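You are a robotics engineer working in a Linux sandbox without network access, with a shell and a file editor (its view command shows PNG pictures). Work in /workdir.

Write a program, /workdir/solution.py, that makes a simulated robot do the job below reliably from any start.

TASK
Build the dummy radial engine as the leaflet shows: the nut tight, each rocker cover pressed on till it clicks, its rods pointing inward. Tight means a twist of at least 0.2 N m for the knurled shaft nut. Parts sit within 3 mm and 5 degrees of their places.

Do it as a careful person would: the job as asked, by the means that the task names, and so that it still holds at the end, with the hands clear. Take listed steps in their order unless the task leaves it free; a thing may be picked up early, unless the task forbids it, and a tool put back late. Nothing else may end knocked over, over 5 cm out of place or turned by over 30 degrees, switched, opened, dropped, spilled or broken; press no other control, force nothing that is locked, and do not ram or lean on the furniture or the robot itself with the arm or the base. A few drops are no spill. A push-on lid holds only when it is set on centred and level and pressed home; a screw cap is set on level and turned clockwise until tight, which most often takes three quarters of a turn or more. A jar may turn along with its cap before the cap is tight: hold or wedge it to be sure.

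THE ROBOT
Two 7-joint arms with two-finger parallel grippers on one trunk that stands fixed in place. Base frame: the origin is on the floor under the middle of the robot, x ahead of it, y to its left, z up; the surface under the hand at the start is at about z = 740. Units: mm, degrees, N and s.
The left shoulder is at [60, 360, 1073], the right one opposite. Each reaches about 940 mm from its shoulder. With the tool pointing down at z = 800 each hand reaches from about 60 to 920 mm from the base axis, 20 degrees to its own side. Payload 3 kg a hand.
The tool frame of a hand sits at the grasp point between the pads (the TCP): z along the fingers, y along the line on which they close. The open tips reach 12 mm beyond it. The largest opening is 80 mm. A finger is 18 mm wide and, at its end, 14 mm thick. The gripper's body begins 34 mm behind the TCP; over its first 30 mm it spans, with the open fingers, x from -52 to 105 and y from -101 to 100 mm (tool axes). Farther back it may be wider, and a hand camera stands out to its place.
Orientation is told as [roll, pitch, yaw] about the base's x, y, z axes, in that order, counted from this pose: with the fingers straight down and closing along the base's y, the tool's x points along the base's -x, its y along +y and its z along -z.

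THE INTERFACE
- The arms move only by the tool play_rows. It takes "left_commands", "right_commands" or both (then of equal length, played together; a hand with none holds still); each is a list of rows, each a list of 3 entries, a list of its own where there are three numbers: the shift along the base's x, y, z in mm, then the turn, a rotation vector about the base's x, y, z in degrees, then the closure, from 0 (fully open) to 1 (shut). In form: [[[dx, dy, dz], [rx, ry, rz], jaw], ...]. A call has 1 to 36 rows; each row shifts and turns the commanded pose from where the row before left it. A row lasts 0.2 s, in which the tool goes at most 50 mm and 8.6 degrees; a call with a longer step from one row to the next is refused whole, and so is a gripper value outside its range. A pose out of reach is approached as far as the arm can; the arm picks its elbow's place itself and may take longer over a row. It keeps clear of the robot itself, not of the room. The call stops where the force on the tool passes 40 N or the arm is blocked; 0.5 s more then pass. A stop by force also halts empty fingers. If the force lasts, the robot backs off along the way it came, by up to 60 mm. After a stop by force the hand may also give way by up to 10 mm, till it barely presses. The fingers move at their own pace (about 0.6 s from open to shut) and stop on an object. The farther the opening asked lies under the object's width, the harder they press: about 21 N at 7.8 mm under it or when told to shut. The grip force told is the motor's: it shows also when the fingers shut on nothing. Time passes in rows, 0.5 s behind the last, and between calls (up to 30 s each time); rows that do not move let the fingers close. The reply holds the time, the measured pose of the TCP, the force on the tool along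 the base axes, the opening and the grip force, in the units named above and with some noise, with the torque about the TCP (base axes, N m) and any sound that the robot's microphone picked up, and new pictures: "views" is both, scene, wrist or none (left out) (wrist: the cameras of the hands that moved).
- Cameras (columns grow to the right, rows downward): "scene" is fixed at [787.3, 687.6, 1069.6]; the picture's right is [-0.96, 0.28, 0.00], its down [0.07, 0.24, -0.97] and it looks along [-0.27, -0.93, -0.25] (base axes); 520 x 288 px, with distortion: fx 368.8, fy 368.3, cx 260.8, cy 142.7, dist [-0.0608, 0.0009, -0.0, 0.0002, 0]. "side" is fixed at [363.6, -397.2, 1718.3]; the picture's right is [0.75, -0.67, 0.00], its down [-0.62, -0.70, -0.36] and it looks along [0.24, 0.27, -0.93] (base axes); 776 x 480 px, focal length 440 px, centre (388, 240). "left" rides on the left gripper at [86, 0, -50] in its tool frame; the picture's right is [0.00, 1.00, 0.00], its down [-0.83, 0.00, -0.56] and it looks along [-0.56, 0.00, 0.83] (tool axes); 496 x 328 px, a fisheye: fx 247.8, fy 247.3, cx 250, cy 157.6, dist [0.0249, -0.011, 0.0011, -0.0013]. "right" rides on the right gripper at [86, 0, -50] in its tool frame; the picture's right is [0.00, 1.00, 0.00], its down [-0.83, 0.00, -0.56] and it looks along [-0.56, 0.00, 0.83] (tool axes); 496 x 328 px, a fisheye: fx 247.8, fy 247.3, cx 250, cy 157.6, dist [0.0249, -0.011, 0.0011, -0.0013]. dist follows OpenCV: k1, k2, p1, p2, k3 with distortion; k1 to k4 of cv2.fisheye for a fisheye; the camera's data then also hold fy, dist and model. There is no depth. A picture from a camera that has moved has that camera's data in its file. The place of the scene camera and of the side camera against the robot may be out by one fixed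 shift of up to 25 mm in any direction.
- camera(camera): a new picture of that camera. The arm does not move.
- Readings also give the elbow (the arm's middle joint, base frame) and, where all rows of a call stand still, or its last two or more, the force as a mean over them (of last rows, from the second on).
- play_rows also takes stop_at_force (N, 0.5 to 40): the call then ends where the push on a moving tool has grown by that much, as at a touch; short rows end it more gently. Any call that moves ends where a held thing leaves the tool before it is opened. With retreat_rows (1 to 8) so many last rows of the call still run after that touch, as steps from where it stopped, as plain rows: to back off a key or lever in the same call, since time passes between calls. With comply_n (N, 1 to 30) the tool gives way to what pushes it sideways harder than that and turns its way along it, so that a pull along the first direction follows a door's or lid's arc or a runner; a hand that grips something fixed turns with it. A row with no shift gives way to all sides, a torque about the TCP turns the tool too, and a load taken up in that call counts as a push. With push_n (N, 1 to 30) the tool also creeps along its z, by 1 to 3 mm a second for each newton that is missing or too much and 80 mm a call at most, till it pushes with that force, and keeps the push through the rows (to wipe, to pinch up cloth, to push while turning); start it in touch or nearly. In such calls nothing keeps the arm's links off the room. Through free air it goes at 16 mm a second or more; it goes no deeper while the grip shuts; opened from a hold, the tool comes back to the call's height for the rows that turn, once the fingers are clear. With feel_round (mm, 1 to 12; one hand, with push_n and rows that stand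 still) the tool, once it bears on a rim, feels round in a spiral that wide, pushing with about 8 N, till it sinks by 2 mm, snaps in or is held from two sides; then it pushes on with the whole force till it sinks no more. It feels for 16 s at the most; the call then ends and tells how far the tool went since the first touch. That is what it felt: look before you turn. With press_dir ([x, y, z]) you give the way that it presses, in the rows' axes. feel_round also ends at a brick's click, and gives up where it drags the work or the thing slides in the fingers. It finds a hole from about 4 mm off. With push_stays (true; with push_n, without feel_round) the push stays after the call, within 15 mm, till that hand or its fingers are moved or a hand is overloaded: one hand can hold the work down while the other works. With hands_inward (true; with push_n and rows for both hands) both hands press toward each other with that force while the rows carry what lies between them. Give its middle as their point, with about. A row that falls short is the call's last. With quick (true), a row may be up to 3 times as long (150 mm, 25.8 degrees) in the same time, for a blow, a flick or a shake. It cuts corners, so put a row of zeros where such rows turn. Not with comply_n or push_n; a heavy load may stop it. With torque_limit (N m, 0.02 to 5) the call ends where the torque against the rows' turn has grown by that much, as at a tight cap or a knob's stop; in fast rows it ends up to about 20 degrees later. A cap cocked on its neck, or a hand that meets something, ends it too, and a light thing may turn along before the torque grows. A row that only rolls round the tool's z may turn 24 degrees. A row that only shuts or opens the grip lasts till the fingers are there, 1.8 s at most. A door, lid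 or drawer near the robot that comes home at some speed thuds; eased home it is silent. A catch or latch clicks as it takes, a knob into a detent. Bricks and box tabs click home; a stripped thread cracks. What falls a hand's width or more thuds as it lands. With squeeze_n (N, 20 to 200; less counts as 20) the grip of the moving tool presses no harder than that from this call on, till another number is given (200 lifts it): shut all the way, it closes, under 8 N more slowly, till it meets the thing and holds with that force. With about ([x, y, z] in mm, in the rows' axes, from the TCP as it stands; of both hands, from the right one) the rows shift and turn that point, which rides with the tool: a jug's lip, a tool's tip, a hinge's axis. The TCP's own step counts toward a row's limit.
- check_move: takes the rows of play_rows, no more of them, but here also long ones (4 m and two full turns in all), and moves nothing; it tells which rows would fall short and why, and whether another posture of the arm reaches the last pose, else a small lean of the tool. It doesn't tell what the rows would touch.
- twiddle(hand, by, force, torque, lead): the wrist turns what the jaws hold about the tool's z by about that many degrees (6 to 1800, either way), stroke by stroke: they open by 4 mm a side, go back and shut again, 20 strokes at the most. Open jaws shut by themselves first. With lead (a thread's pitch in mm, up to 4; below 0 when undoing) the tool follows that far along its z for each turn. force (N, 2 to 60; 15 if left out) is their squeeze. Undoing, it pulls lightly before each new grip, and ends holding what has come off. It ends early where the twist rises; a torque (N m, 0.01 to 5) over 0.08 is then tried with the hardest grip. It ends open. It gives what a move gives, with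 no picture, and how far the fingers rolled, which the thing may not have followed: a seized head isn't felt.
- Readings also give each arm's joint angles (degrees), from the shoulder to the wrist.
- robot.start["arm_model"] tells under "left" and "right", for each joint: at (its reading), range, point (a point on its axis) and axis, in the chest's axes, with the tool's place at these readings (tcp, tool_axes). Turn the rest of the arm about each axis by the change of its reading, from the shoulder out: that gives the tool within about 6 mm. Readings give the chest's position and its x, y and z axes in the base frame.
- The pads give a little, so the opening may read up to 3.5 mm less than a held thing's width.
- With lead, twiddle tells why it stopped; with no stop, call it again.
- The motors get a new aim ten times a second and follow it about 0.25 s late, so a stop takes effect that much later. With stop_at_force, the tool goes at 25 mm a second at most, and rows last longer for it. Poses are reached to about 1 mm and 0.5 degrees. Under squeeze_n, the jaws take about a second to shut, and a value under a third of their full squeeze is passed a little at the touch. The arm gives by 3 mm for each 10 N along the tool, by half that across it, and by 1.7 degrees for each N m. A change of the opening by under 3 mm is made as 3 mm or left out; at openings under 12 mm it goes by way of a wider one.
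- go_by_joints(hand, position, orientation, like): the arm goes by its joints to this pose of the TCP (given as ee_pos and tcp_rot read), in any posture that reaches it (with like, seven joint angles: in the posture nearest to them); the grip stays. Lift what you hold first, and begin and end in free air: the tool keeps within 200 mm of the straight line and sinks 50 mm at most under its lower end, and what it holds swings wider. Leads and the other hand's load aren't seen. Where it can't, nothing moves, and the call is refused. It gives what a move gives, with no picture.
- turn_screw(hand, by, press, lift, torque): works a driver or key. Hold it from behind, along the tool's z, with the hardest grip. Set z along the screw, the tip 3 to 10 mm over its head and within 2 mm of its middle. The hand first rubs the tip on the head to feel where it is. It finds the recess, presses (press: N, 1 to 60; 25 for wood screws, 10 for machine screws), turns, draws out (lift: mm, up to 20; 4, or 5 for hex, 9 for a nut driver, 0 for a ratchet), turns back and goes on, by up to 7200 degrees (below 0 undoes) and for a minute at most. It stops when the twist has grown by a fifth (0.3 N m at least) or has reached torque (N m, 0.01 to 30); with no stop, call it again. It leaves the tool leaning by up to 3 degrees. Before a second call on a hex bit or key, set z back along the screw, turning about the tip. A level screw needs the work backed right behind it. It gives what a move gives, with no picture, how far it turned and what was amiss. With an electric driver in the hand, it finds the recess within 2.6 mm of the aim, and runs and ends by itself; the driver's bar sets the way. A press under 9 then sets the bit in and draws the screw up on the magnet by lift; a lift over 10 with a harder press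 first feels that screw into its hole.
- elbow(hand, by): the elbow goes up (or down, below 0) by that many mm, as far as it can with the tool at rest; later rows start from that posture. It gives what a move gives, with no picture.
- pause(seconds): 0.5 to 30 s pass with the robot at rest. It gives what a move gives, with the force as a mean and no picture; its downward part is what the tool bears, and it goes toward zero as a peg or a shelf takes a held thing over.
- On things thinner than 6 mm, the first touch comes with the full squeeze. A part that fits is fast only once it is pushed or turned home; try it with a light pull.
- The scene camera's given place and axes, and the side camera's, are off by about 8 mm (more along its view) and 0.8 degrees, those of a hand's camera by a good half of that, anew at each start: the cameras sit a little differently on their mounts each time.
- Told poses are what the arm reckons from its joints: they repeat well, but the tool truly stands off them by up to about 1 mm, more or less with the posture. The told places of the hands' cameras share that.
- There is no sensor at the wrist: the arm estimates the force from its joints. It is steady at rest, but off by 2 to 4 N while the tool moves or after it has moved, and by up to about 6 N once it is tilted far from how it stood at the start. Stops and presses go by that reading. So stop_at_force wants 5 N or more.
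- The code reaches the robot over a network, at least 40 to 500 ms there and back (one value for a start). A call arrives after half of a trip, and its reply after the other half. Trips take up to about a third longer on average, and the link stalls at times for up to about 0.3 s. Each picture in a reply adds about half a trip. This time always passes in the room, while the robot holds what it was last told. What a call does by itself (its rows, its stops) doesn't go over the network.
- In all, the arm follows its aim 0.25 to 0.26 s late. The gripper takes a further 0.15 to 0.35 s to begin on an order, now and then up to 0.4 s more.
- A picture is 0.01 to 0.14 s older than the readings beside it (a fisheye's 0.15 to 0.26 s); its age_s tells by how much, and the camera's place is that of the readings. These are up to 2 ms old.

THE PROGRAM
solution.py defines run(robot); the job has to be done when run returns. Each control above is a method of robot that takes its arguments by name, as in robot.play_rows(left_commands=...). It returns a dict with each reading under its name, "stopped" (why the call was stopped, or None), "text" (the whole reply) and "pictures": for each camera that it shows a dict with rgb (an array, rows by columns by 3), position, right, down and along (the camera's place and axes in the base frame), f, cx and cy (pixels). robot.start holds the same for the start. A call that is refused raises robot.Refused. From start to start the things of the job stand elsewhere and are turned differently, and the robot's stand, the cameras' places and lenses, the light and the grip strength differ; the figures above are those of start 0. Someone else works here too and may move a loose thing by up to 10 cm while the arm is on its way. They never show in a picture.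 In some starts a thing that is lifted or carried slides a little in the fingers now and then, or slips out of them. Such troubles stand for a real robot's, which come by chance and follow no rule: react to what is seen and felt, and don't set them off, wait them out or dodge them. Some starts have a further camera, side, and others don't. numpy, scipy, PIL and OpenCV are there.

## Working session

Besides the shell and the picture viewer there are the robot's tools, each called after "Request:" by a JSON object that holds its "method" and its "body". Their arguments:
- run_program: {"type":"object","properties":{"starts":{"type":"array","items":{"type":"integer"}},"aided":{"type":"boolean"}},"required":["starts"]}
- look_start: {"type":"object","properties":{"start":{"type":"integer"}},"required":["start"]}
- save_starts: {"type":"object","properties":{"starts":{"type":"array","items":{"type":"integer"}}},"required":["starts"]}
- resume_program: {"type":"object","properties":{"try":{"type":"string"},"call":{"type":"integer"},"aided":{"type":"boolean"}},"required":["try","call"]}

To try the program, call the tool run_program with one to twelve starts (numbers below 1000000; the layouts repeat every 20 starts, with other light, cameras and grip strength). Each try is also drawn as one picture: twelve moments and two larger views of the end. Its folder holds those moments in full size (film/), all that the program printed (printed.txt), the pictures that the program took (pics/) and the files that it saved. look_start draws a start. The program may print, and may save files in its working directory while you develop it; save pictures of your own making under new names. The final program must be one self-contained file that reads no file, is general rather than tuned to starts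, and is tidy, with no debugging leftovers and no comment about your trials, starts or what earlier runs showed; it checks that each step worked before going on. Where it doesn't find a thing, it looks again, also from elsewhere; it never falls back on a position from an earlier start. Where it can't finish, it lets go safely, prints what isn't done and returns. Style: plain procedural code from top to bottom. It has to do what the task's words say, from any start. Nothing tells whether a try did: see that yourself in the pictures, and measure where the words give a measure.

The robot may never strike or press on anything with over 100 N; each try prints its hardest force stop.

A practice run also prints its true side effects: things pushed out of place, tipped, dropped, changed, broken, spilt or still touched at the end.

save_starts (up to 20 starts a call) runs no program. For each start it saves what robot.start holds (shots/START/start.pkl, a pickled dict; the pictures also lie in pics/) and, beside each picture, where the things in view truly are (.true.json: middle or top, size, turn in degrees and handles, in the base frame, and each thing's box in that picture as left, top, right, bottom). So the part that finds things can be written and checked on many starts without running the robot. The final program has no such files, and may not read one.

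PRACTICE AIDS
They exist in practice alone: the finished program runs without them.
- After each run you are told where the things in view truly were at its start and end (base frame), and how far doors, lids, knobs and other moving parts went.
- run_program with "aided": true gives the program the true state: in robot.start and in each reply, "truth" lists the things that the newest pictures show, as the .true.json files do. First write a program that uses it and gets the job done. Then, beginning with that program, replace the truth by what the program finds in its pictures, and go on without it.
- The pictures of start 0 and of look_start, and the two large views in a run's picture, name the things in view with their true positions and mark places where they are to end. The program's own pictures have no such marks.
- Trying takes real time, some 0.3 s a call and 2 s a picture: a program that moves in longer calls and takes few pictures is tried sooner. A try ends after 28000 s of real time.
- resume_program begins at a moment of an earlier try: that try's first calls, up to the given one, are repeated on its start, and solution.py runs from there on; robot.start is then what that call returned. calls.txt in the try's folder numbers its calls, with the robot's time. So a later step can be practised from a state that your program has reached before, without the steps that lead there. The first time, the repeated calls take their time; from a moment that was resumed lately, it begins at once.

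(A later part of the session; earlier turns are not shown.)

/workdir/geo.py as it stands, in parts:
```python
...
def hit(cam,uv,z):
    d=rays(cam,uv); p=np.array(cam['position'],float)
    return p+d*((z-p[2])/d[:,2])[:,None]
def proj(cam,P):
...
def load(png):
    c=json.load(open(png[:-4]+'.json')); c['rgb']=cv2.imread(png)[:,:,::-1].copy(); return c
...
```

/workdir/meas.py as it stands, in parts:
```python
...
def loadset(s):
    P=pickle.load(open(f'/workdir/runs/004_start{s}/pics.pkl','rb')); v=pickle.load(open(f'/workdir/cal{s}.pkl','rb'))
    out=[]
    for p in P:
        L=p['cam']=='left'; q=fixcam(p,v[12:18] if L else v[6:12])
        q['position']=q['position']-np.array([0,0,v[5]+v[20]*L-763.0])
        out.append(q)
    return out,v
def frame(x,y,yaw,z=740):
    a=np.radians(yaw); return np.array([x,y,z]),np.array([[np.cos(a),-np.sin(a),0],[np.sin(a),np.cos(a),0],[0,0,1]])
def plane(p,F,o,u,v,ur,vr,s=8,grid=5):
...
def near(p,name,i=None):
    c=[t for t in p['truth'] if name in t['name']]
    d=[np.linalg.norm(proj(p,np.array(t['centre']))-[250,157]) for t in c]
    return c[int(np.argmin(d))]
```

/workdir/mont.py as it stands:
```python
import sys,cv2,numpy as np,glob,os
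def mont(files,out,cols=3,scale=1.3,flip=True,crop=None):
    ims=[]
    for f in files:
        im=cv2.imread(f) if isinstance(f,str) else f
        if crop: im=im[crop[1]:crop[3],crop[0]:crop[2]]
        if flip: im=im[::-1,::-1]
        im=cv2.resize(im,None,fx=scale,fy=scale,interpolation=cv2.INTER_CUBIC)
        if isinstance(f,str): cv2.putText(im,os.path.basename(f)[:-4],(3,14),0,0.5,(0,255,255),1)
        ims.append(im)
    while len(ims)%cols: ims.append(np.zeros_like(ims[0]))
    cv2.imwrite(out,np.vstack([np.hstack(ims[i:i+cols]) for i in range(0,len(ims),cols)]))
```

View /workdir/v/m1.png

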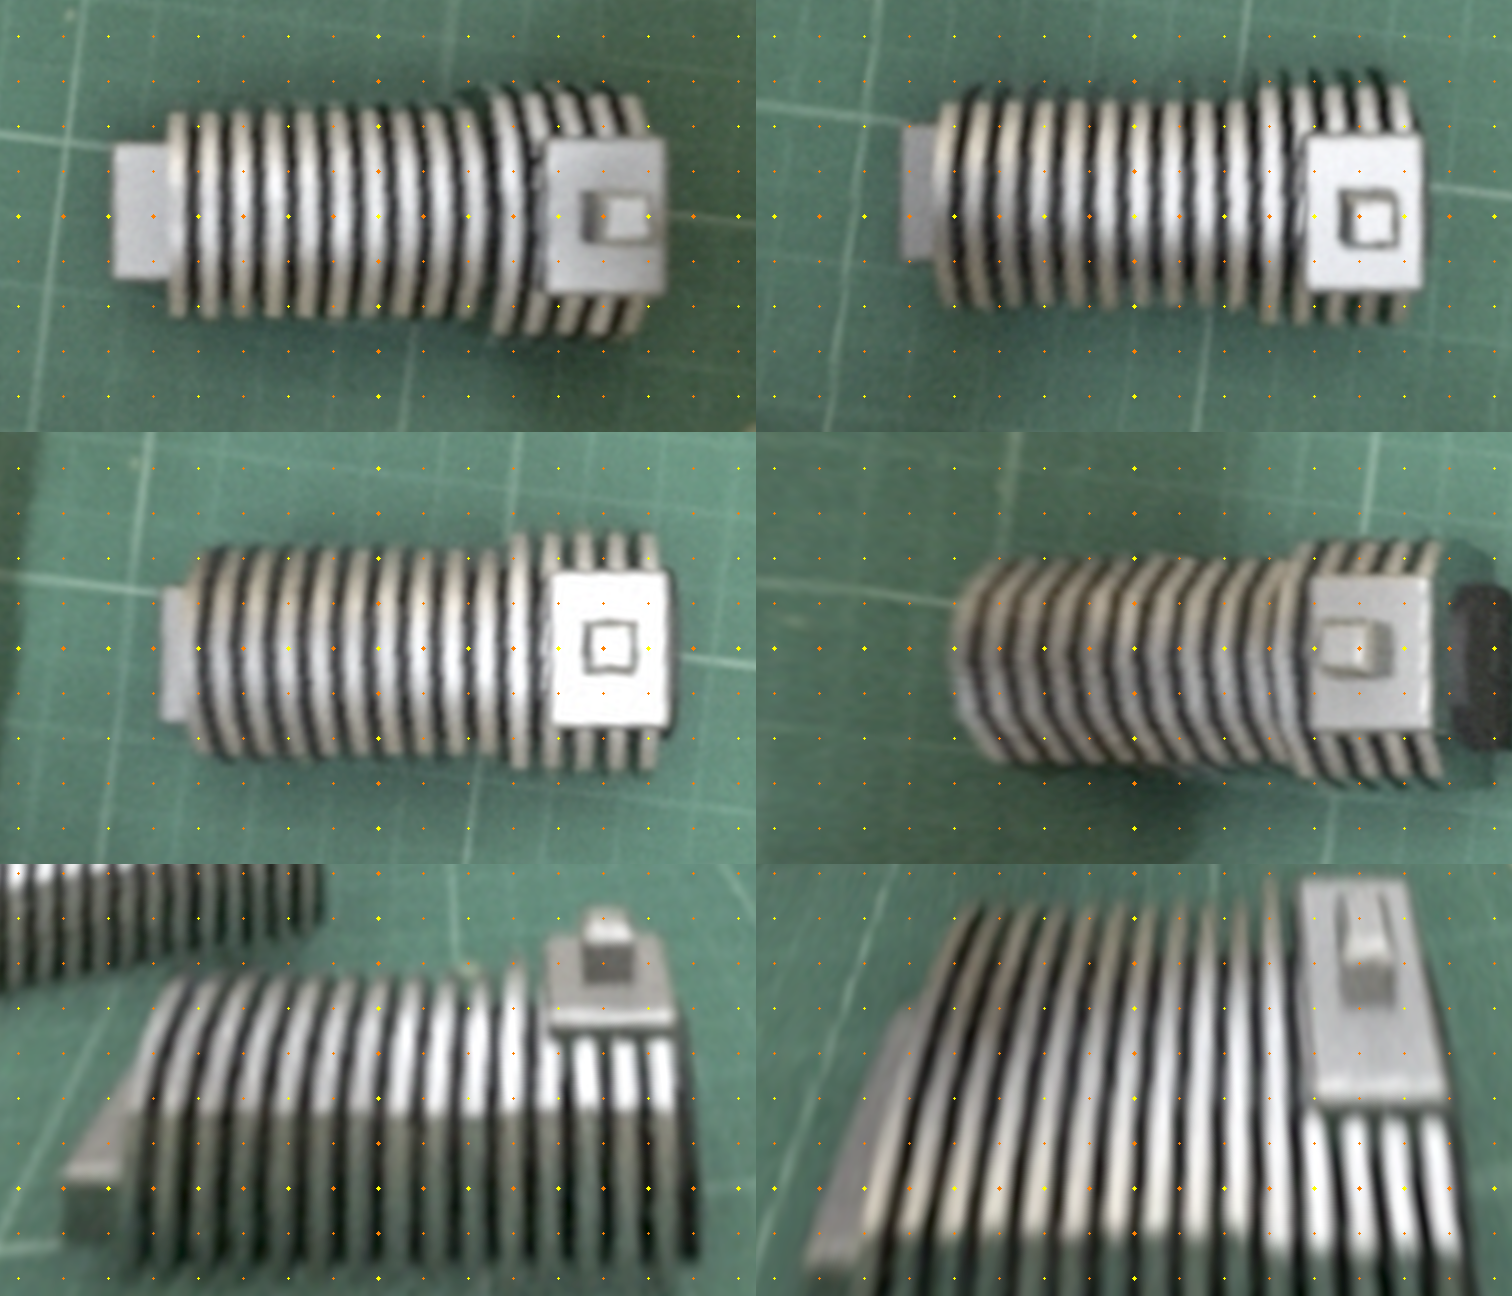

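```bash
cd /workdir; cat > tmp1.py <<'E'
import pickle,cv2,numpy as np
from mont import mont
P=pickle.load(open('runs/003_start0/pics.pkl','rb'))
def bgr(p,i):
    im=p['rgb'][::-1,::-1,::-1].copy(); cv2.putText(im,str(i),(3,14),0,0.5,(0,255,255),1); return im
mont([bgr(P[i],i) for i in (3,4,5,6,7,10,11,14,15,19,20,21,22,23,8,16)],'v/m1.png',cols=4,scale=0.8,flip=False)
for i in (3,4,5,6,7,10,11,14,15,19,20,21,22,23): print(i,P[i]['ee'],P[i]['rpy'],P[i]['opening'])
E
python3 tmp1.py
```

```text
3 [555.9, 73.9, 757.4] [0.0, 0.0, 178.9] 27.6
4 [556.0, 73.0, 849.9] [0.0, -0.1, 178.9] 27.6
5 [519.9, -11.2, 995.6] [0.4, -50.3, 89.5] 79.9
6 [519.5, 14.5, 993.6] [-0.2, -49.7, 90.3] 79.9
7 [505.1, 12.5, 994.4] [0.0, -50.0, 65.1] 79.9
10 [709.6, 181.7, 753.9] [0.1, 0.0, -0.1] 42.7
11 [520.5, 14.0, 992.7] [0.3, -50.0, 89.8] 79.9
14 [820.0, 111.3, 767.9] [0.0, 0.0, 0.1] 39.1
15 [520.1, -8.5, 992.2] [-0.3, -50.2, 90.2] 79.9
19 [434.0, -290.3, 754.1] [0.1, -0.2, -0.4] 29.5
20 [434.1, -289.6, 899.6] [-0.2, 0.1, 0.2] 29.5
21 [520.1, -16.2, 993.1] [0.0, -50.0, -89.9] 79.9
22 [511.9, -27.8, 992.3] [-0.1, -50.1, -65.1] 79.9
23 [528.6, -28.0, 992.2] [0.3, -50.0, -115.1] 79.9
```

View /workdir/v/m1.png

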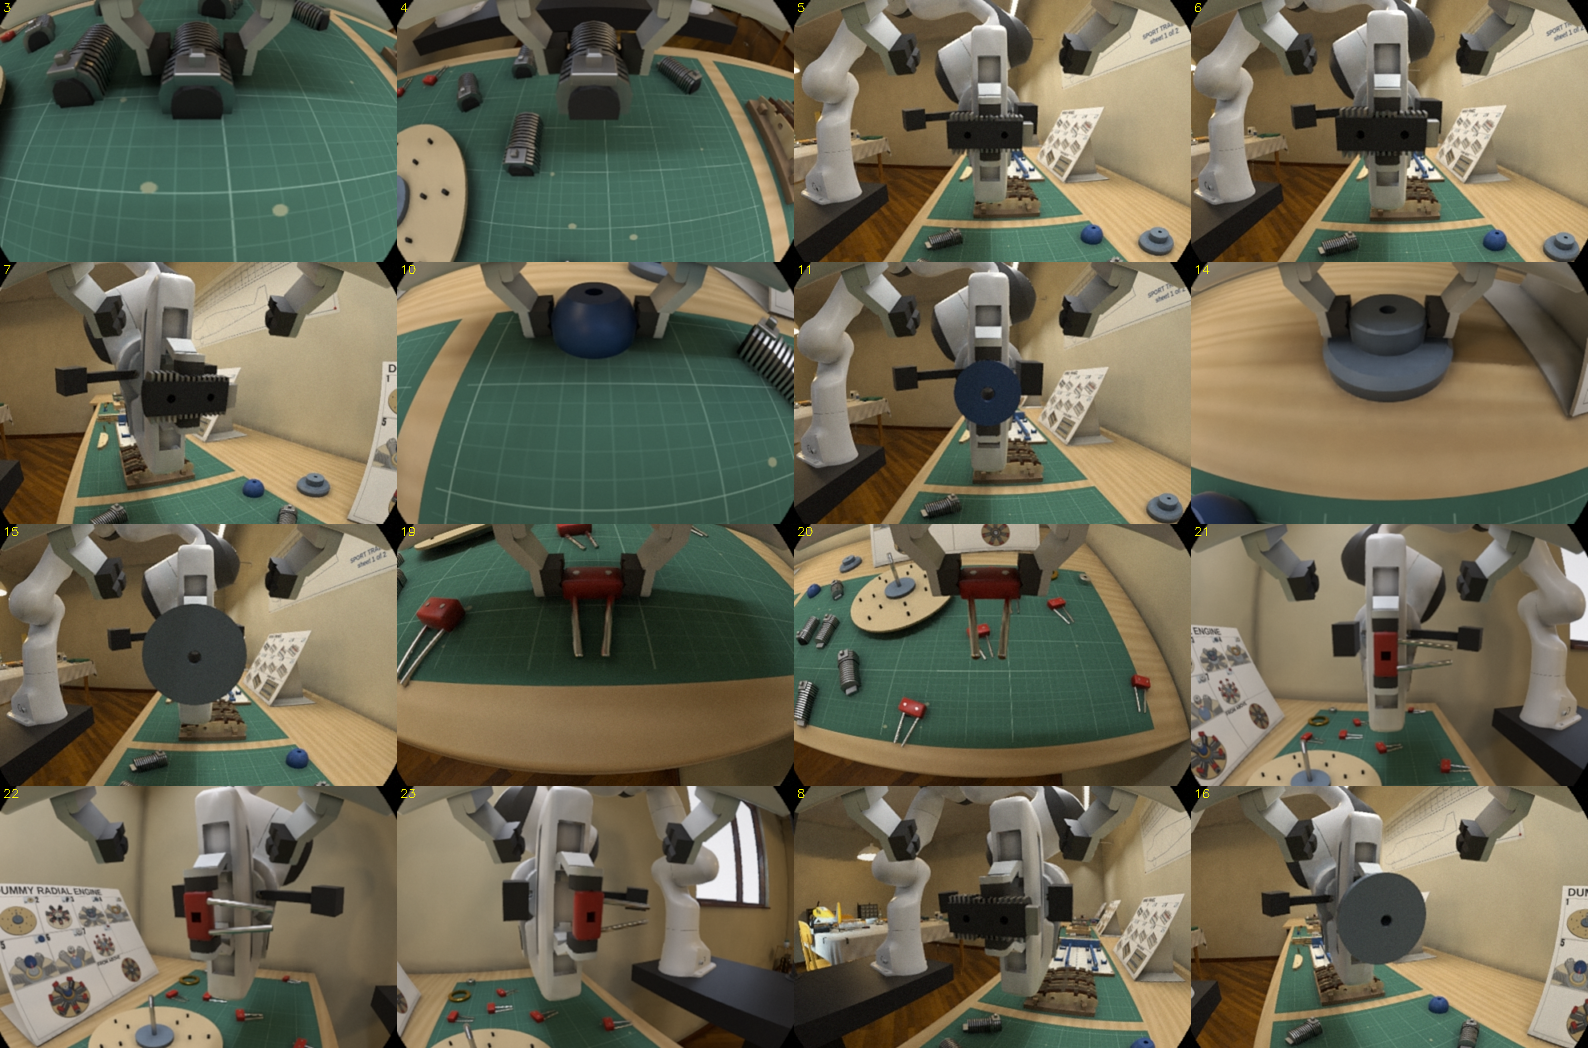

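```bash
cd /workdir; cat > tmp1.py <<'E'
import pickle,cv2,numpy as np
from mont import mont
P=pickle.load(open('runs/003_start0/pics.pkl','rb'))
def z(i,c,w=80,h=60):
    im=P[i]['rgb'][::-1,::-1,::-1][c[1]-h:c[1]+h,c[0]-w:c[0]+w]
    return (255*(im/255.)**0.5).astype(np.uint8)
mont([z(6,(232,165)),z(7,(232,168)),z(11,(242,165)),z(21,(262,165)),z(22,(268,165)),z(23,(255,165))],'v/m1.png',cols=3,scale=3.3,flip=False)
mont(['runs/002_start0/pics/00%d_right.png'%i for i in (4,5,6,8)],'v/m2.png',cols=2,scale=1.6)
E
python3 tmp1.py
```

```text
(no output)
```

View /workdir/v/m1.png

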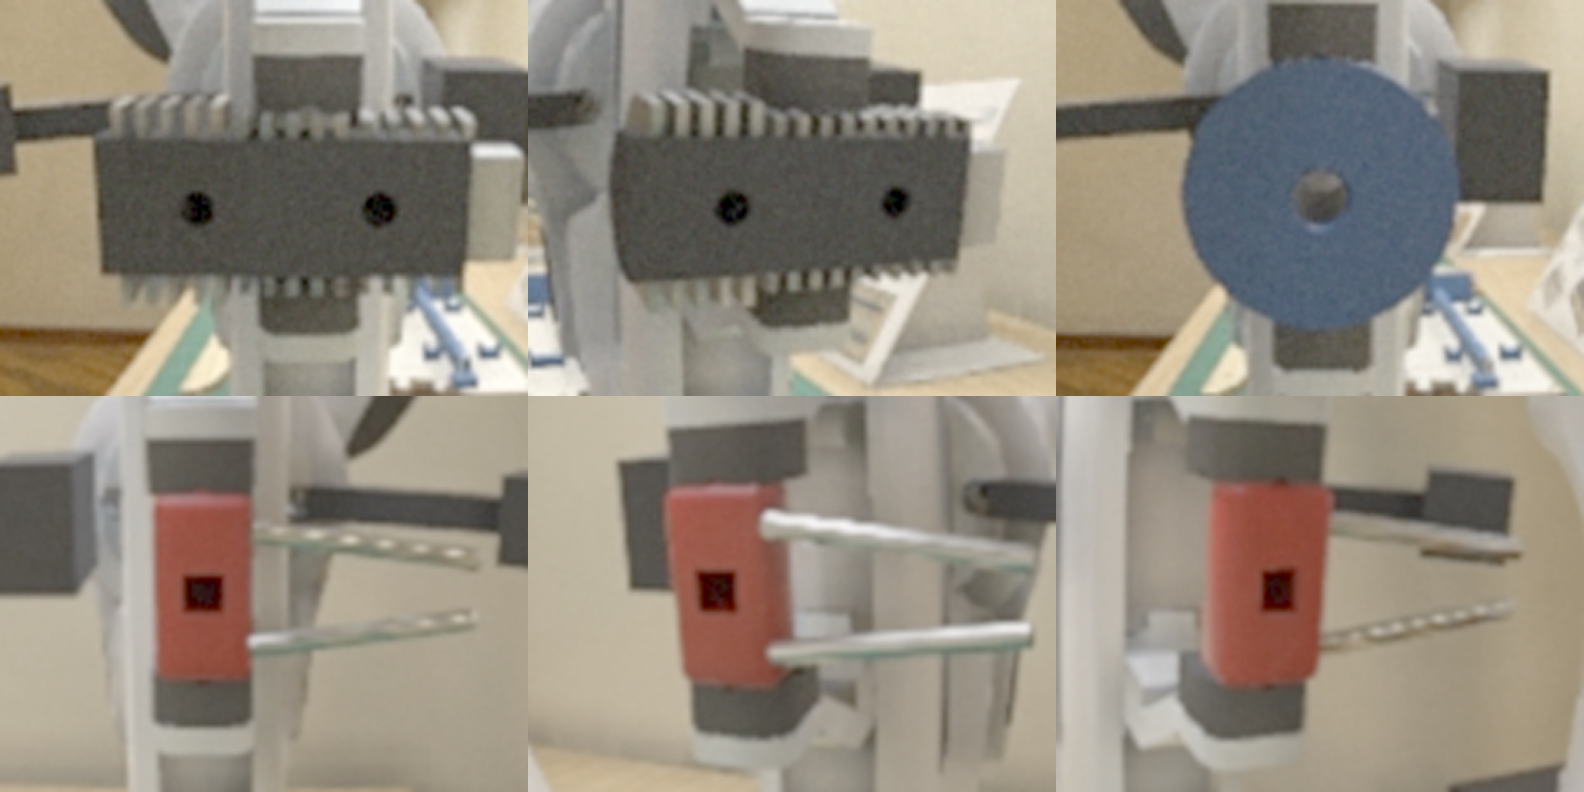

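View /workdir/v/m2.png

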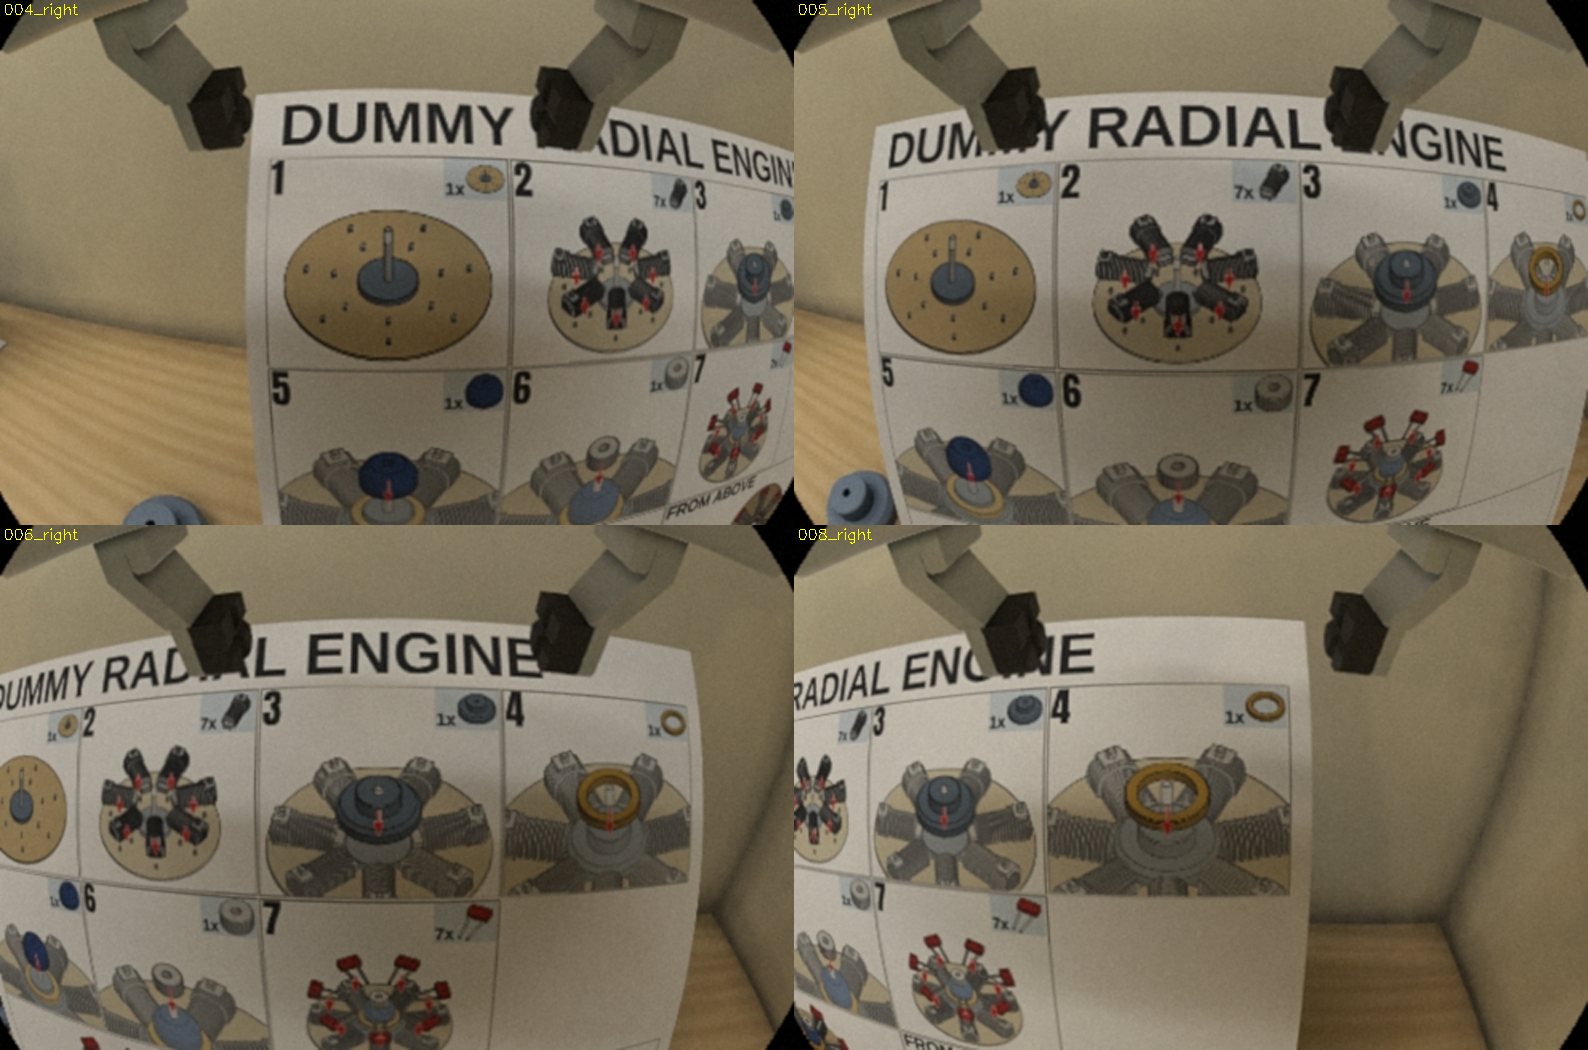

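```bash
cd /workdir; cat > tmp1.py <<'E'
from meas import *
from mont import mont
P,v=loadset(19)
def z(i,w=90,h=65,c=(246,170)):
    im=P[i]['rgb'][::-1,::-1,::-1][c[1]-h:c[1]+h,c[0]-w:c[0]+w]
    return (255*(im/255.)**0.7).astype(np.uint8)
mont([z(i) for i in (43,44,45,47,48,49,50,52,53,54,56,58,59,61,62,63,64,66,67,68,69,70,71)]+[z(2,c=(246,150))],'v/m1.png',cols=4,scale=2.1,flip=False)
E
python3 tmp1.py
```

```text
(no output)
```

View /workdir/v/m1.png

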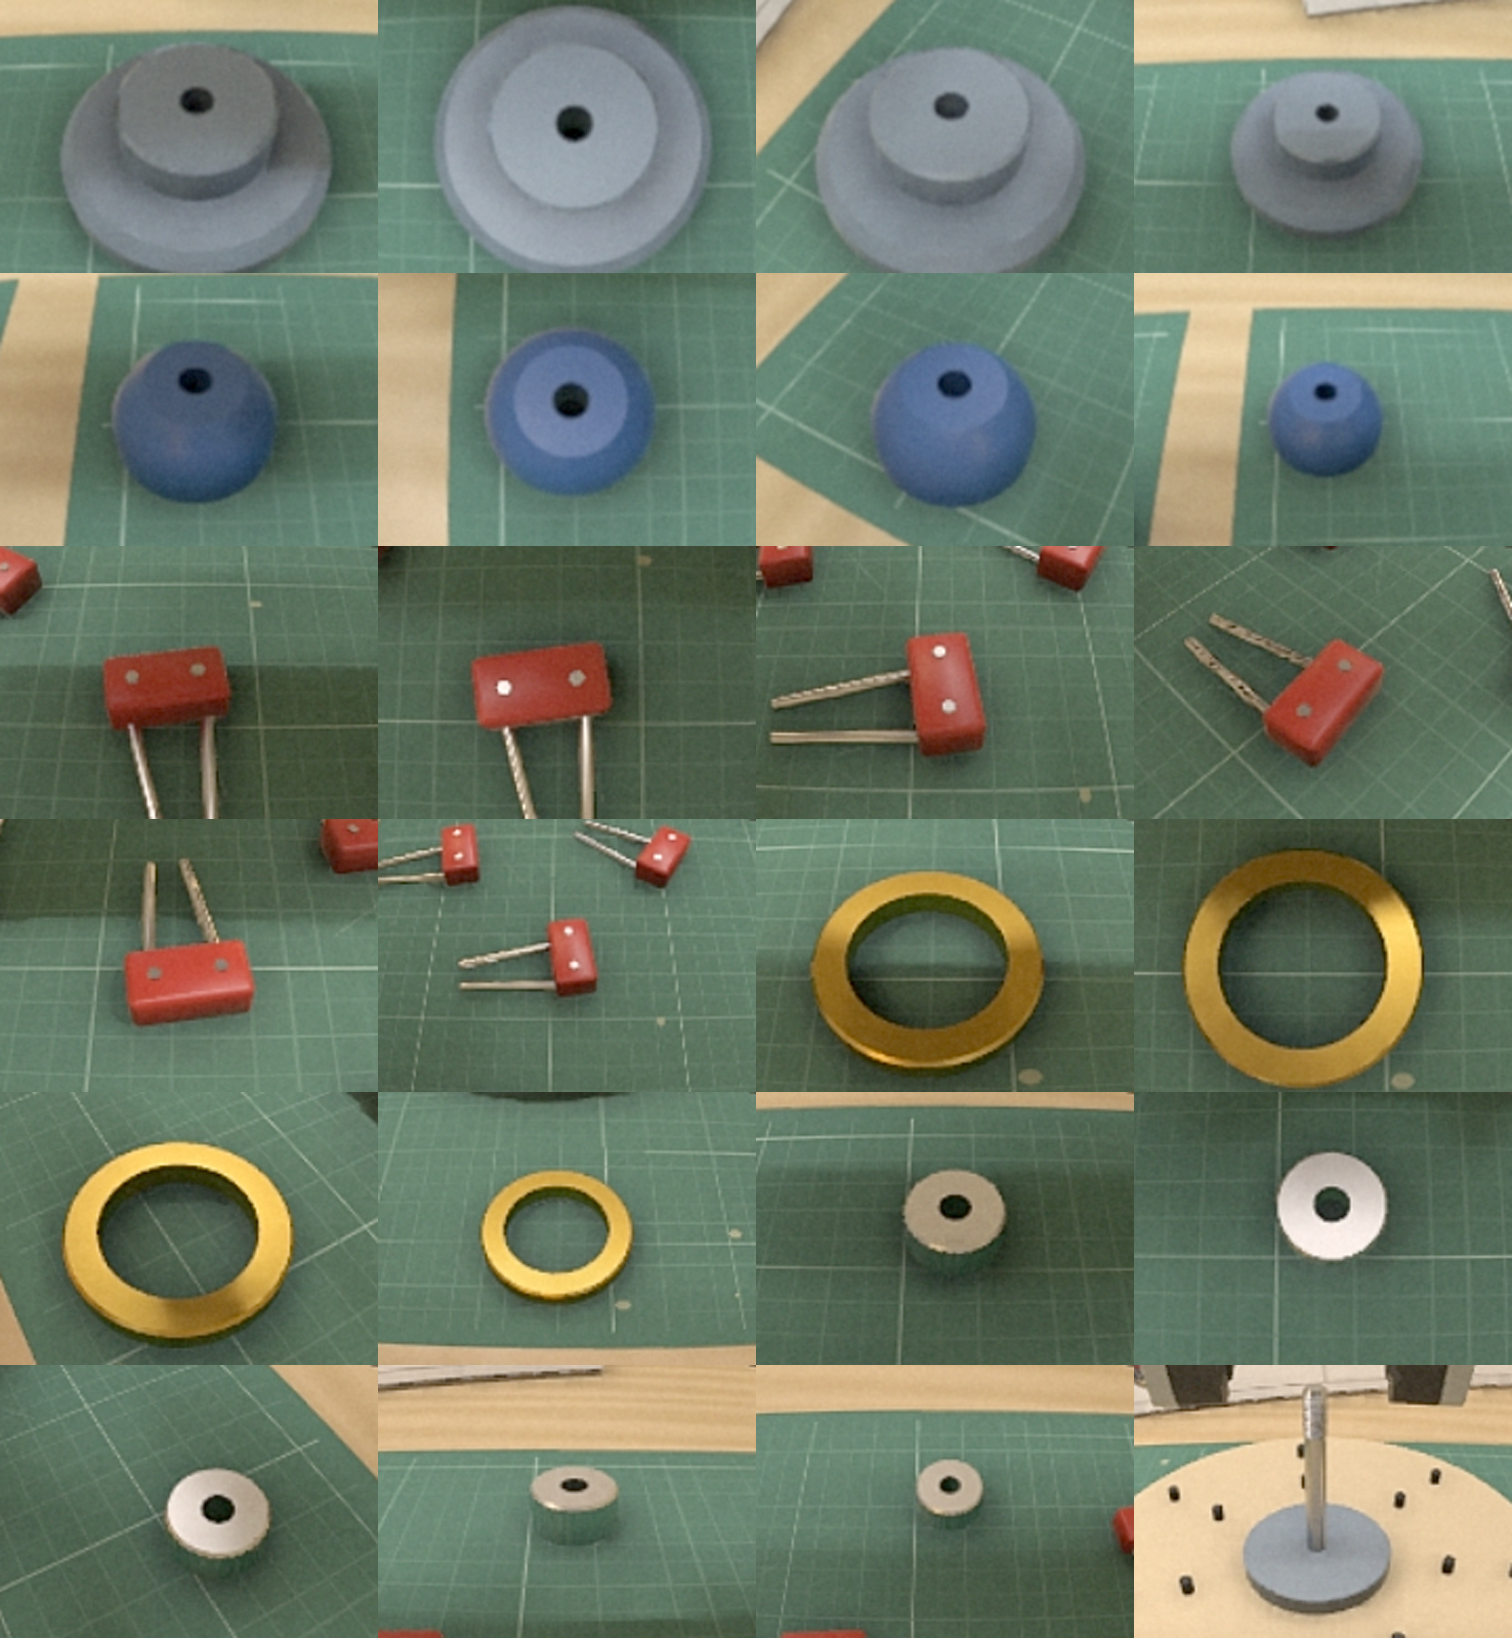

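```bash
cd /workdir; cat >> meas.py <<'E'
from scipy.optimize import least_squares
from scipy.ndimage import map_coordinates
def edges1d(p,P,T,W=2.5):
    uv=proj(p,P); t=proj(p,P+0.1*T)-uv; t/=np.linalg.norm(t,axis=1,keepdims=True); n=np.c_[-t[:,1],t[:,0]]
    if 'F' not in p: p['F']=cv2.GaussianBlur(p['rgb'].astype(np.float32),(0,0),0.6)
    ss=np.arange(-W-0.75,W+0.76,0.25)
    q=(uv[:,None]+ss[None,:,None]*n[:,None]).astype(np.float32)
    pr=np.stack([map_coordinates(p['F'][...,c],[q[...,1],q[...,0]],order=3) for c in range(3)],-1)
    g=np.linalg.norm(pr[:,4:]-pr[:,:-4],axis=-1); s=ss[2:-2]
    k=g.argmax(1); ok=(k>0)&(k<len(s)-1); k=np.clip(k,1,len(s)-2); i=np.arange(len(k))
    a,b,c=g[i,k-1],g[i,k],g[i,k+1]
    e=s[k]+0.25*(a-c)/(2*(a-2*b+c)-1e-9)
    return uv+e[:,None]*n,n,ok&(b>8)
def fitcurve(fun,v,views,Ws=(4,2.5,1.5,1.5),name=''):
    v=np.array(v,float)
    for W in Ws:
        E=[edges1d(p,*fun(v,p),W) for p in views]
        f=lambda v:np.concatenate([((proj(p,fun(v,p)[0])-e)*n).sum(1)[ok] for p,(e,n,ok) in zip(views,E)])
        o=least_squares(f,v,loss='cauchy',f_scale=0.4); v=o.x
    print(name,v.round(2),'n',len(o.fun),'med',np.median(np.abs(o.fun)).round(2))
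    return v
def circ(side=0,N=48):
    def fun(v,p):
        a=np.linspace(0,2*np.pi,N,endpoint=False)
        if side: a=np.arctan2(p['position'][1]-v[1],p['position'][0]-v[0])+np.linspace(-1.1,1.1,N//2)+(np.pi if side<0 else 0)
        return np.c_[v[0]+v[3]*np.cos(a),v[1]+v[3]*np.sin(a),740+v[2]+0*a],np.c_[-np.sin(a),np.cos(a),0*a]
    return fun
def rect(v,p):
    x,y,z,yaw,hx,hy=v; F=frame(x,y,yaw,740+z); s=np.linspace(-.7,.7,8); o=np.ones(8)
    P=np.vstack([np.c_[hx*o,hy*s,0*s],np.c_[-hx*o,hy*s,0*s],np.c_[hx*s,hy*o,0*s],np.c_[hx*s,-hy*o,0*s]])
    T=np.repeat([[0,1,0],[0,1,0],[1,0,0],[1,0,0]],8,0)
    return F[0]+P@F[1].T,T@F[1].T
E
cat > tmp1.py <<'E'
from meas import *
for s in (19,4,6):
    P,v=loadset(s); print('--',s)
    V=P[0:11]
    fitcurve(circ(-1),[v[0],v[1],20,100],V,name='rim far')
    fitcurve(circ(1),[v[0],v[1],16,100],[P[i] for i in (2,10,11,12,13,14)],name='rim near')
    fitcurve(circ(),[v[0],v[1],28,28],V,Ws=(8,4,2,1.5),name='hub top')
    tag=lambda t:[p for p in P if p['tag']==t]
    V=tag('crankcase front'); c=near(V[1],'crank')['centre']
    fitcurve(circ(),[c[0],c[1],28,4.3],V,name='crank bore')
    fitcurve(circ(),[c[0],c[1],28,19.5],V,name='crank boss')
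    fitcurve(circ(1),[c[0],c[1],0,37],V,name='crank near')
    fitcurve(circ(1),[c[0],c[1],13,33],V,name='crank shoulder')
    fitcurve(circ(1),[c[0],c[1],8,37],V,name='crank waist')
    V=tag('gear housing'); c=near(V[1],'gear')['centre']
    fitcurve(circ(),[c[0],c[1],24,4.3],V,name='gear bore')
    fitcurve(circ(),[c[0],c[1],24,13.5],V,name='gear top')
    fitcurve(circ(1),[c[0],c[1],0,22],V,name='gear near')
    if s!=6:
        V=tag('ring'); c=near(V[1],'ring')['centre']
        fitcurve(circ(),[c[0],c[1],9,20.7],V,name='ring in')
        fitcurve(circ(),[c[0],c[1],9,28.8],V,name='ring out')
        V=tag('nut'); p=V[1]; g=cv2.GaussianBlur(p['rgb'][...,0].astype(np.float32),(0,0),12)[100:220,190:310]; k=np.unravel_index(g.argmax(),g.shape)
        c=hit(p,[k[1]+190,k[0]+100],754)[0]
        w=fitcurve(circ(),[c[0],c[1],14,13],V,Ws=(8,5,3,1.5),name='nut top')
        fitcurve(circ(),[w[0],w[1],w[2],4.2],V,name='nut bore')
    if s!=4:
        V=tag('cyl'); t=near(V[1],'cyl'); F=frame(*t['centre'][:2],t['yaw']); c=F[0]+F[1]@[25.6,0,0]
        w=fitcurve(rect,[c[0],c[1],25.5,t['yaw'],6.5,8.7],V,Ws=(2,1.5,1.5),name='head')
        print((w[:2]-F[0][:2])@F[1][:2,:2])
        u=fitcurve(rect,[w[0],w[1],30,w[3],2.5,2.5],V,Ws=(1.5,1,1),name='stud top'); print((u[:2]-w[:2])@F[1][:2,:2])
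E
python3 tmp1.py
```

```text
-- 19
rim far [557.38 -86.52  19.89 100.17] n 236 med 0.15
rim near [557.26 -86.55  20.14  99.91] n 142 med 0.17
hub top [557.3  -86.33  27.69  28.85] n 501 med 0.3
crank bore [636.44 107.52  28.08   4.1 ] n 240 med 0.15
crank boss [636.24 108.17  27.18  19.68] n 168 med 0.46
crank near [6.3633e+02 1.0756e+02 4.2000e-01 3.6970e+01] n 69 med 0.24
crank shoulder [636.3  107.54  14.02  32.92] n 67 med 0.12
crank waist [636.41 107.54   9.06  37.04] n 116 med 0.19
gear bore [621.12 266.72  24.15   4.05] n 240 med 0.21
gear top [621.14 266.84  24.13  13.08] n 182 med 0.31
gear near [6.2108e+02 2.6673e+02 3.7000e-01 2.1890e+01] n 109 med 0.2
ring in [374.22 -94.23   9.29  20.44] n 240 med 0.22
ring out [374.23 -94.21   9.28  28.58] n 202 med 0.23
nut top [ 633.93 -278.9    13.28   13.  ] n 239 med 0.42
nut bore [ 633.71 -278.98   14.3     4.19] n 240 med 0.15
head [538.41 134.1   23.52   7.19   6.7    8.69] n 389 med 0.34
[ 2.55977568e+01 -2.02977011e-02]
stud top [538.48 133.68  29.72   8.74   1.98   2.47] n 272 med 0.32
[ 0.02054873 -0.4250569 ]
-- 4
rim far [475.64 -89.35  20.31  99.93] n 258 med 0.12
rim near [475.63 -89.59  20.1  100.05] n 133 med 0.17
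hub top [475.66 -89.46  27.62  28.85] n 501 med 0.24
crank bore [751.32 218.2   28.19   4.14] n 219 med 0.16
crank boss [751.3  218.21  27.24  20.11] n 183 med 0.27
crank near [7.5125e+02 2.1829e+02 3.9000e-01 3.6940e+01] n 96 med 0.19
crank shoulder [751.34 218.36  15.33  33.49] n 66 med 0.35
crank waist [751.29 218.26   9.77  37.31] n 111 med 0.25
gear bore [696.7  119.9   24.21   4.14] n 240 med 0.19
gear top [696.59 119.95  24.31  13.06] n 162 med 0.24
gear near [696.72 119.94   0.89  22.27] n 118 med 0.31
ring in [ 643.   -272.47    9.2    20.39] n 240 med 0.14
ring out [ 642.82 -272.56    8.32   29.41] n 214 med 0.25
nut top [ 657.65 -415.07   13.12   13.29] n 228 med 0.32
nut bore [ 657.86 -414.94   13.93    4.14] n 240 med 0.14
-- 6
rim far [492.54 -72.59  20.36 100.19] n 255 med 0.15
rim near [492.55 -72.31  19.86 100.28] n 136 med 0.16
hub top [492.63 -72.38  27.67  28.93] n 492 med 0.28
crank bore [617.72 119.69  28.09   4.17] n 240 med 0.19
crank boss [617.57 119.62  26.92  19.96] n 179 med 0.36
crank near [ 6.1770e+02  1.1962e+02 -1.2000e-01  3.6920e+01] n 70 med 0.12
crank shoulder [617.56 119.68  13.71  32.82] n 97 med 0.16
crank waist [617.67 119.7    8.81  36.93] n 114 med 0.18
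gear bore [577.97 248.72  23.86   4.2 ] n 240 med 0.15
gear top [577.97 248.74  23.93  13.07] n 188 med 0.16
gear near [ 5.7798e+02  2.4861e+02 -7.0000e-02  2.2080e+01] n 115 med 0.16
head [541.87  73.89  23.87  -4.05   6.73   8.63] n 382 med 0.32
[24.88356184  0.63041792]
stud top [542.06  74.42  29.9   -4.07   2.04   2.54] n 310 med 0.25
[0.15889714 0.54281344]
```

```bash
cd /workdir
cat > tmp1.py <<'E'
from meas import *
from mont import mont
P,v=loadset(19)
F=frame(538.41-25.4*np.cos(np.radians(7.2)),134.1-25.4*np.sin(np.radians(7.2)),7.2)
a=[plane(P[39],F,[33,0,0],[0,1,0],[0,0,1],(-22,22),(-6,38),s=11),plane(P[37],F,[31.5,0,0],[0,1,0],[0,0,1],(-22,22),(-6,38),s=11),plane(P[30],F,[-24,0,0],[0,1,0],[0,0,1],(-22,22),(-6,38),s=11)]
b=[plane(P[35],F,[0,14,0],[1,0,0],[0,0,1],(-36,36),(-6,24),s=10),plane(P[34],F,[0,0,20.5],[1,0,0],[0,1,0],(-36,36),(-15,15),s=10)]
t=near(P[54],'cover'); print(t); G=frame(*t['centre'][:2],t['yaw'])
c=[plane(P[54],G,[0,0,12],[1,0,0],[0,1,0],(-36,36),(-20,20),s=10),plane(P[56],G,[0,0,2],[1,0,0],[0,1,0],(-36,36),(-20,20),s=10)]
cv2.imwrite('v/m1.png',np.vstack([np.hstack(a)[:,:1440],np.hstack(b),np.hstack(c)]))
print([(i,P[i]['rpy']) for i in range(53,62)])
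E
python3 tmp1.py
```

```text
{'name': 'rocker cover', 'centre': [412.0, -344.0, 746.0], 'size': [53.0, 30.0, 12.0], 'yaw': 8.0, 'tilt': 0, 'foot_top_z': [740.0, 752.0]}
[(53, [-0.1, 0.0, 0.0]), (54, [-0.1, 24.9, 0.1]), (55, [-0.3, 0.3, 44.8]), (56, [-0.1, 0.0, 89.9]), (57, [-0.1, -25.1, 90.0]), (58, [0.0, -0.2, 134.8]), (59, [0.0, 0.0, 179.7]), (60, [0.4, 0.2, 180.0]), (61, [-0.1, -0.2, 89.9])]
```

View /workdir/v/m1.png

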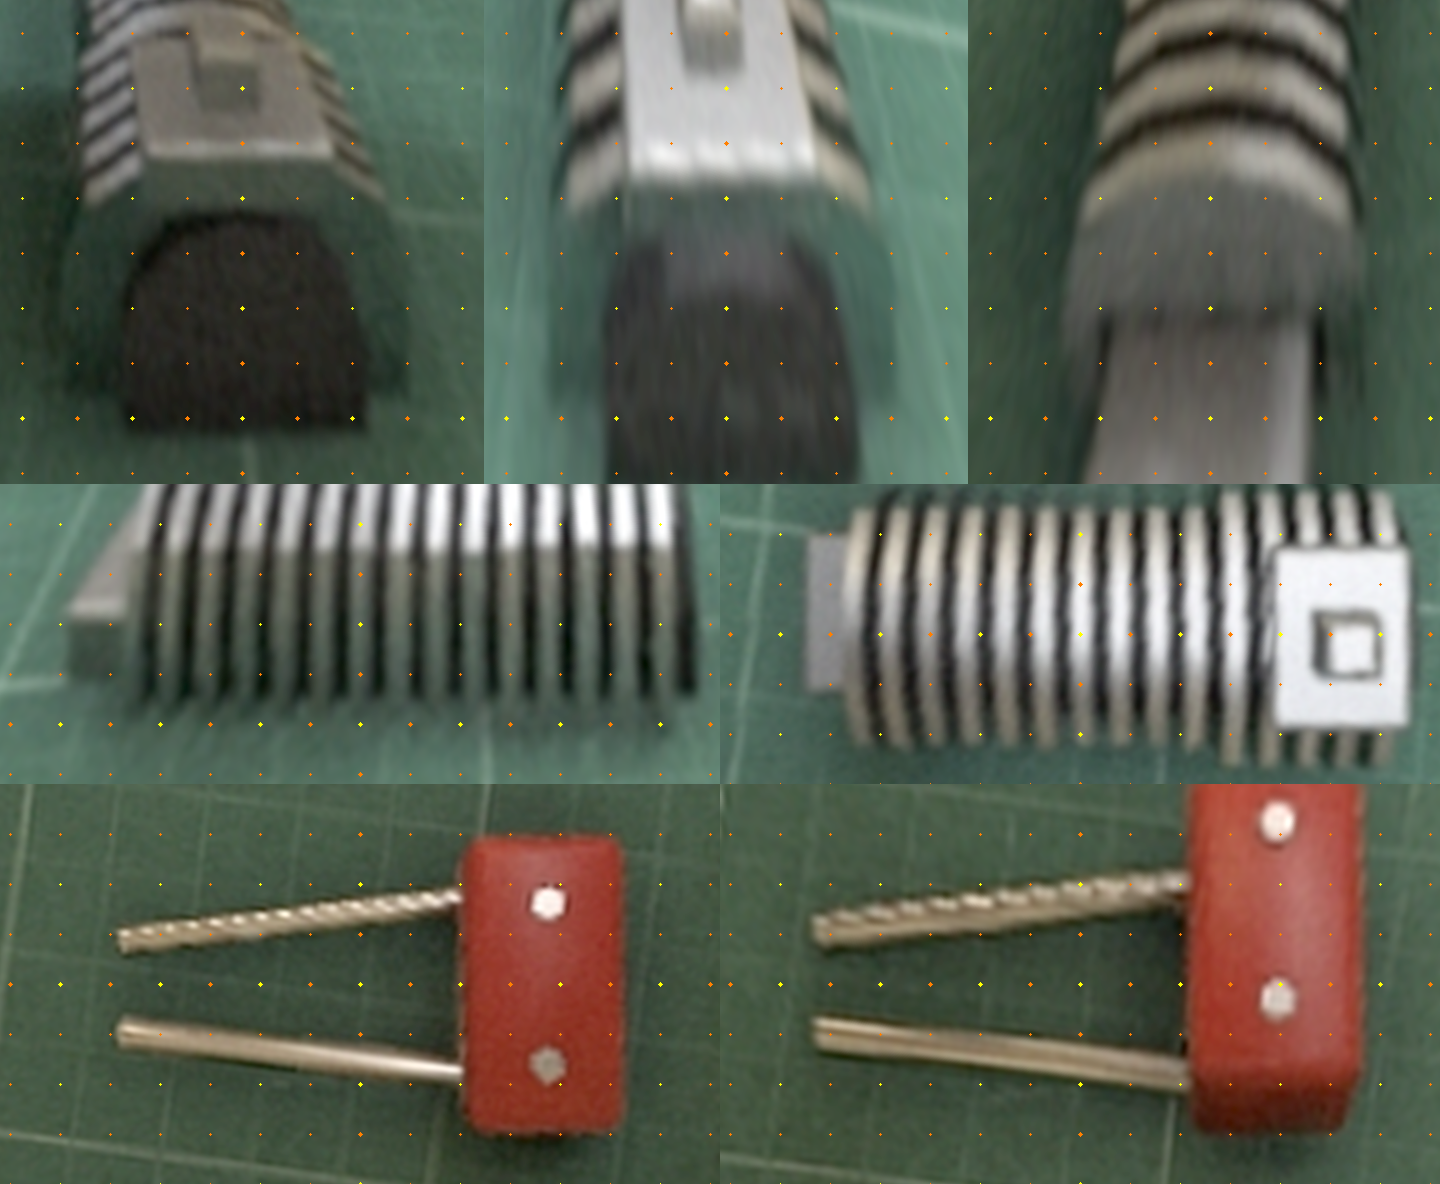

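```bash
cd /workdir; cat > tmp1.py <<'E'
from meas import *
for s,c in((19,(538.41,134.1,7.2)),(6,(541.87,73.89,-4.05))):
  P,v=loadset(s)
  F=frame(c[0]-25.4*np.cos(np.radians(c[2])),c[1]-25.4*np.sin(np.radians(c[2])),c[2])
  def fins(v,p):
    i=np.arange(1,9); x=np.r_[v[0]+v[1]*i-v[2],v[0]+v[1]*i+v[2]]
    Q=np.array([[a,y,v[3]] for a in x for y in(-1,1)])
    return F[0]+Q@F[1].T,np.tile(F[1][:,1],(len(Q),1))
  for V in([31,33,34,38],[31,32,33,34,35,36,38]):
    fitcurve(fins,[-22.4,3.7,1.0,21],[P[i] for i in V],Ws=(1.5,1,1,1),name='fins')
  def endf(v,p):
    Q=np.array([[v[0],y,0] for y in np.linspace(-8,8,9)]+[[v[0],s*v[1]+v[2],z] for s in(-1,1) for z in np.linspace(2,9,6)])
    T=np.array([[0,1,0]]*9+[[0,0,1]]*12)
    return F[0]+Q@F[1].T,T@F[1].T
  fitcurve(endf,[33,11,0],[P[i] for i in(36,37,39)],name='end')
  def tab(v,p):
    Q=np.array([[v[0],y,v[2]] for y in np.linspace(-6,6,9)]+[[x,s*v[1],v[2]] for s in(-1,1) for x in np.linspace(-32,-28,4)])
    T=np.array([[0,1,0]]*9+[[1,0,0]]*8)
    return F[0]+Q@F[1].T,T@F[1].T
  fitcurve(tab,[-33,9,8],[P[i] for i in(30,31,32,33,34,35,40,41,42)],name='tab')
  V=[p for p in P if p['tag']=='cover']
  t=near(V[1],'cover'); G=frame(*t['centre'][:2],t['yaw'])
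  W=[]
  for sy in(-8,8):
    c0=G[0]+G[1]@[18.5,sy,0]
    W.append(fitcurve(circ(N=12),[c0[0],c0[1],12.3,1.6],V[:8],Ws=(3,2,1.5),name='dot'))
  m=(W[0]+W[1])/2; d=W[1]-W[0]; print(np.hypot(*d[:2]),(m[:2]-G[0][:2])@G[1][:2,:2])
  G=frame(m[0],m[1],np.degrees(np.arctan2(d[1],d[0]))-90)
  def rods(v,p):
    Q=[];T=[]
    for sy in(-1,1):
      a=G[0]+G[1]@[-8,sy*v[0],v[2]]; b=G[0]+G[1]@[-45,sy*v[1],v[3]]; t=(b-a)/np.linalg.norm(b-a)
      for k in np.linspace(.35,.95,8):
        q=a+(b-a)*k; n=np.cross(t,q-p['position']); n/=np.linalg.norm(n)
        Q+=[q+n*v[4],q-n*v[4]];T+=[t,t]
    return np.array(Q),np.array(T)
  fitcurve(rods,[9,4.6,2,2,1.4],V[:8],Ws=(2,1.5,1),name='rods')
E
python3 tmp1.py
```

```text
fins [-22.79   3.81   1.02  21.57] n 128 med 0.09
fins [-22.74   3.8    1.03  21.77] n 222 med 0.12
end [34.36 10.88 -0.33] n 50 med 0.24
tab [-31.29   8.76   7.23] n 143 med 0.22
dot [ 431.66 -349.34   12.73    1.54] n 92 med 0.23
dot [ 429.43 -333.5    12.79    1.51] n 96 med 0.19
15.999324407920552 [18.71989979 -0.02738509]
rods [9.2  5.01 3.05 2.5  1.28] n 212 med 0.38
fins [-22.44   3.72   0.92  24.13] n 128 med 0.27
fins [-22.76   3.81   0.96  21.89] n 201 med 0.17
end [34.47 10.83 -0.1 ] n 53 med 0.16
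tab [-31.22   8.73   7.05] n 144 med 0.3
dot [ 432.82 -359.5    12.74    1.54] n 94 med 0.28
dot [ 433.76 -343.28   12.58    1.59] n 96 med 0.24
16.250423038529764 [18.33572263 -0.43202513]
rods [9.41 5.07 2.23 2.47 1.39] n 214 med 0.31
```

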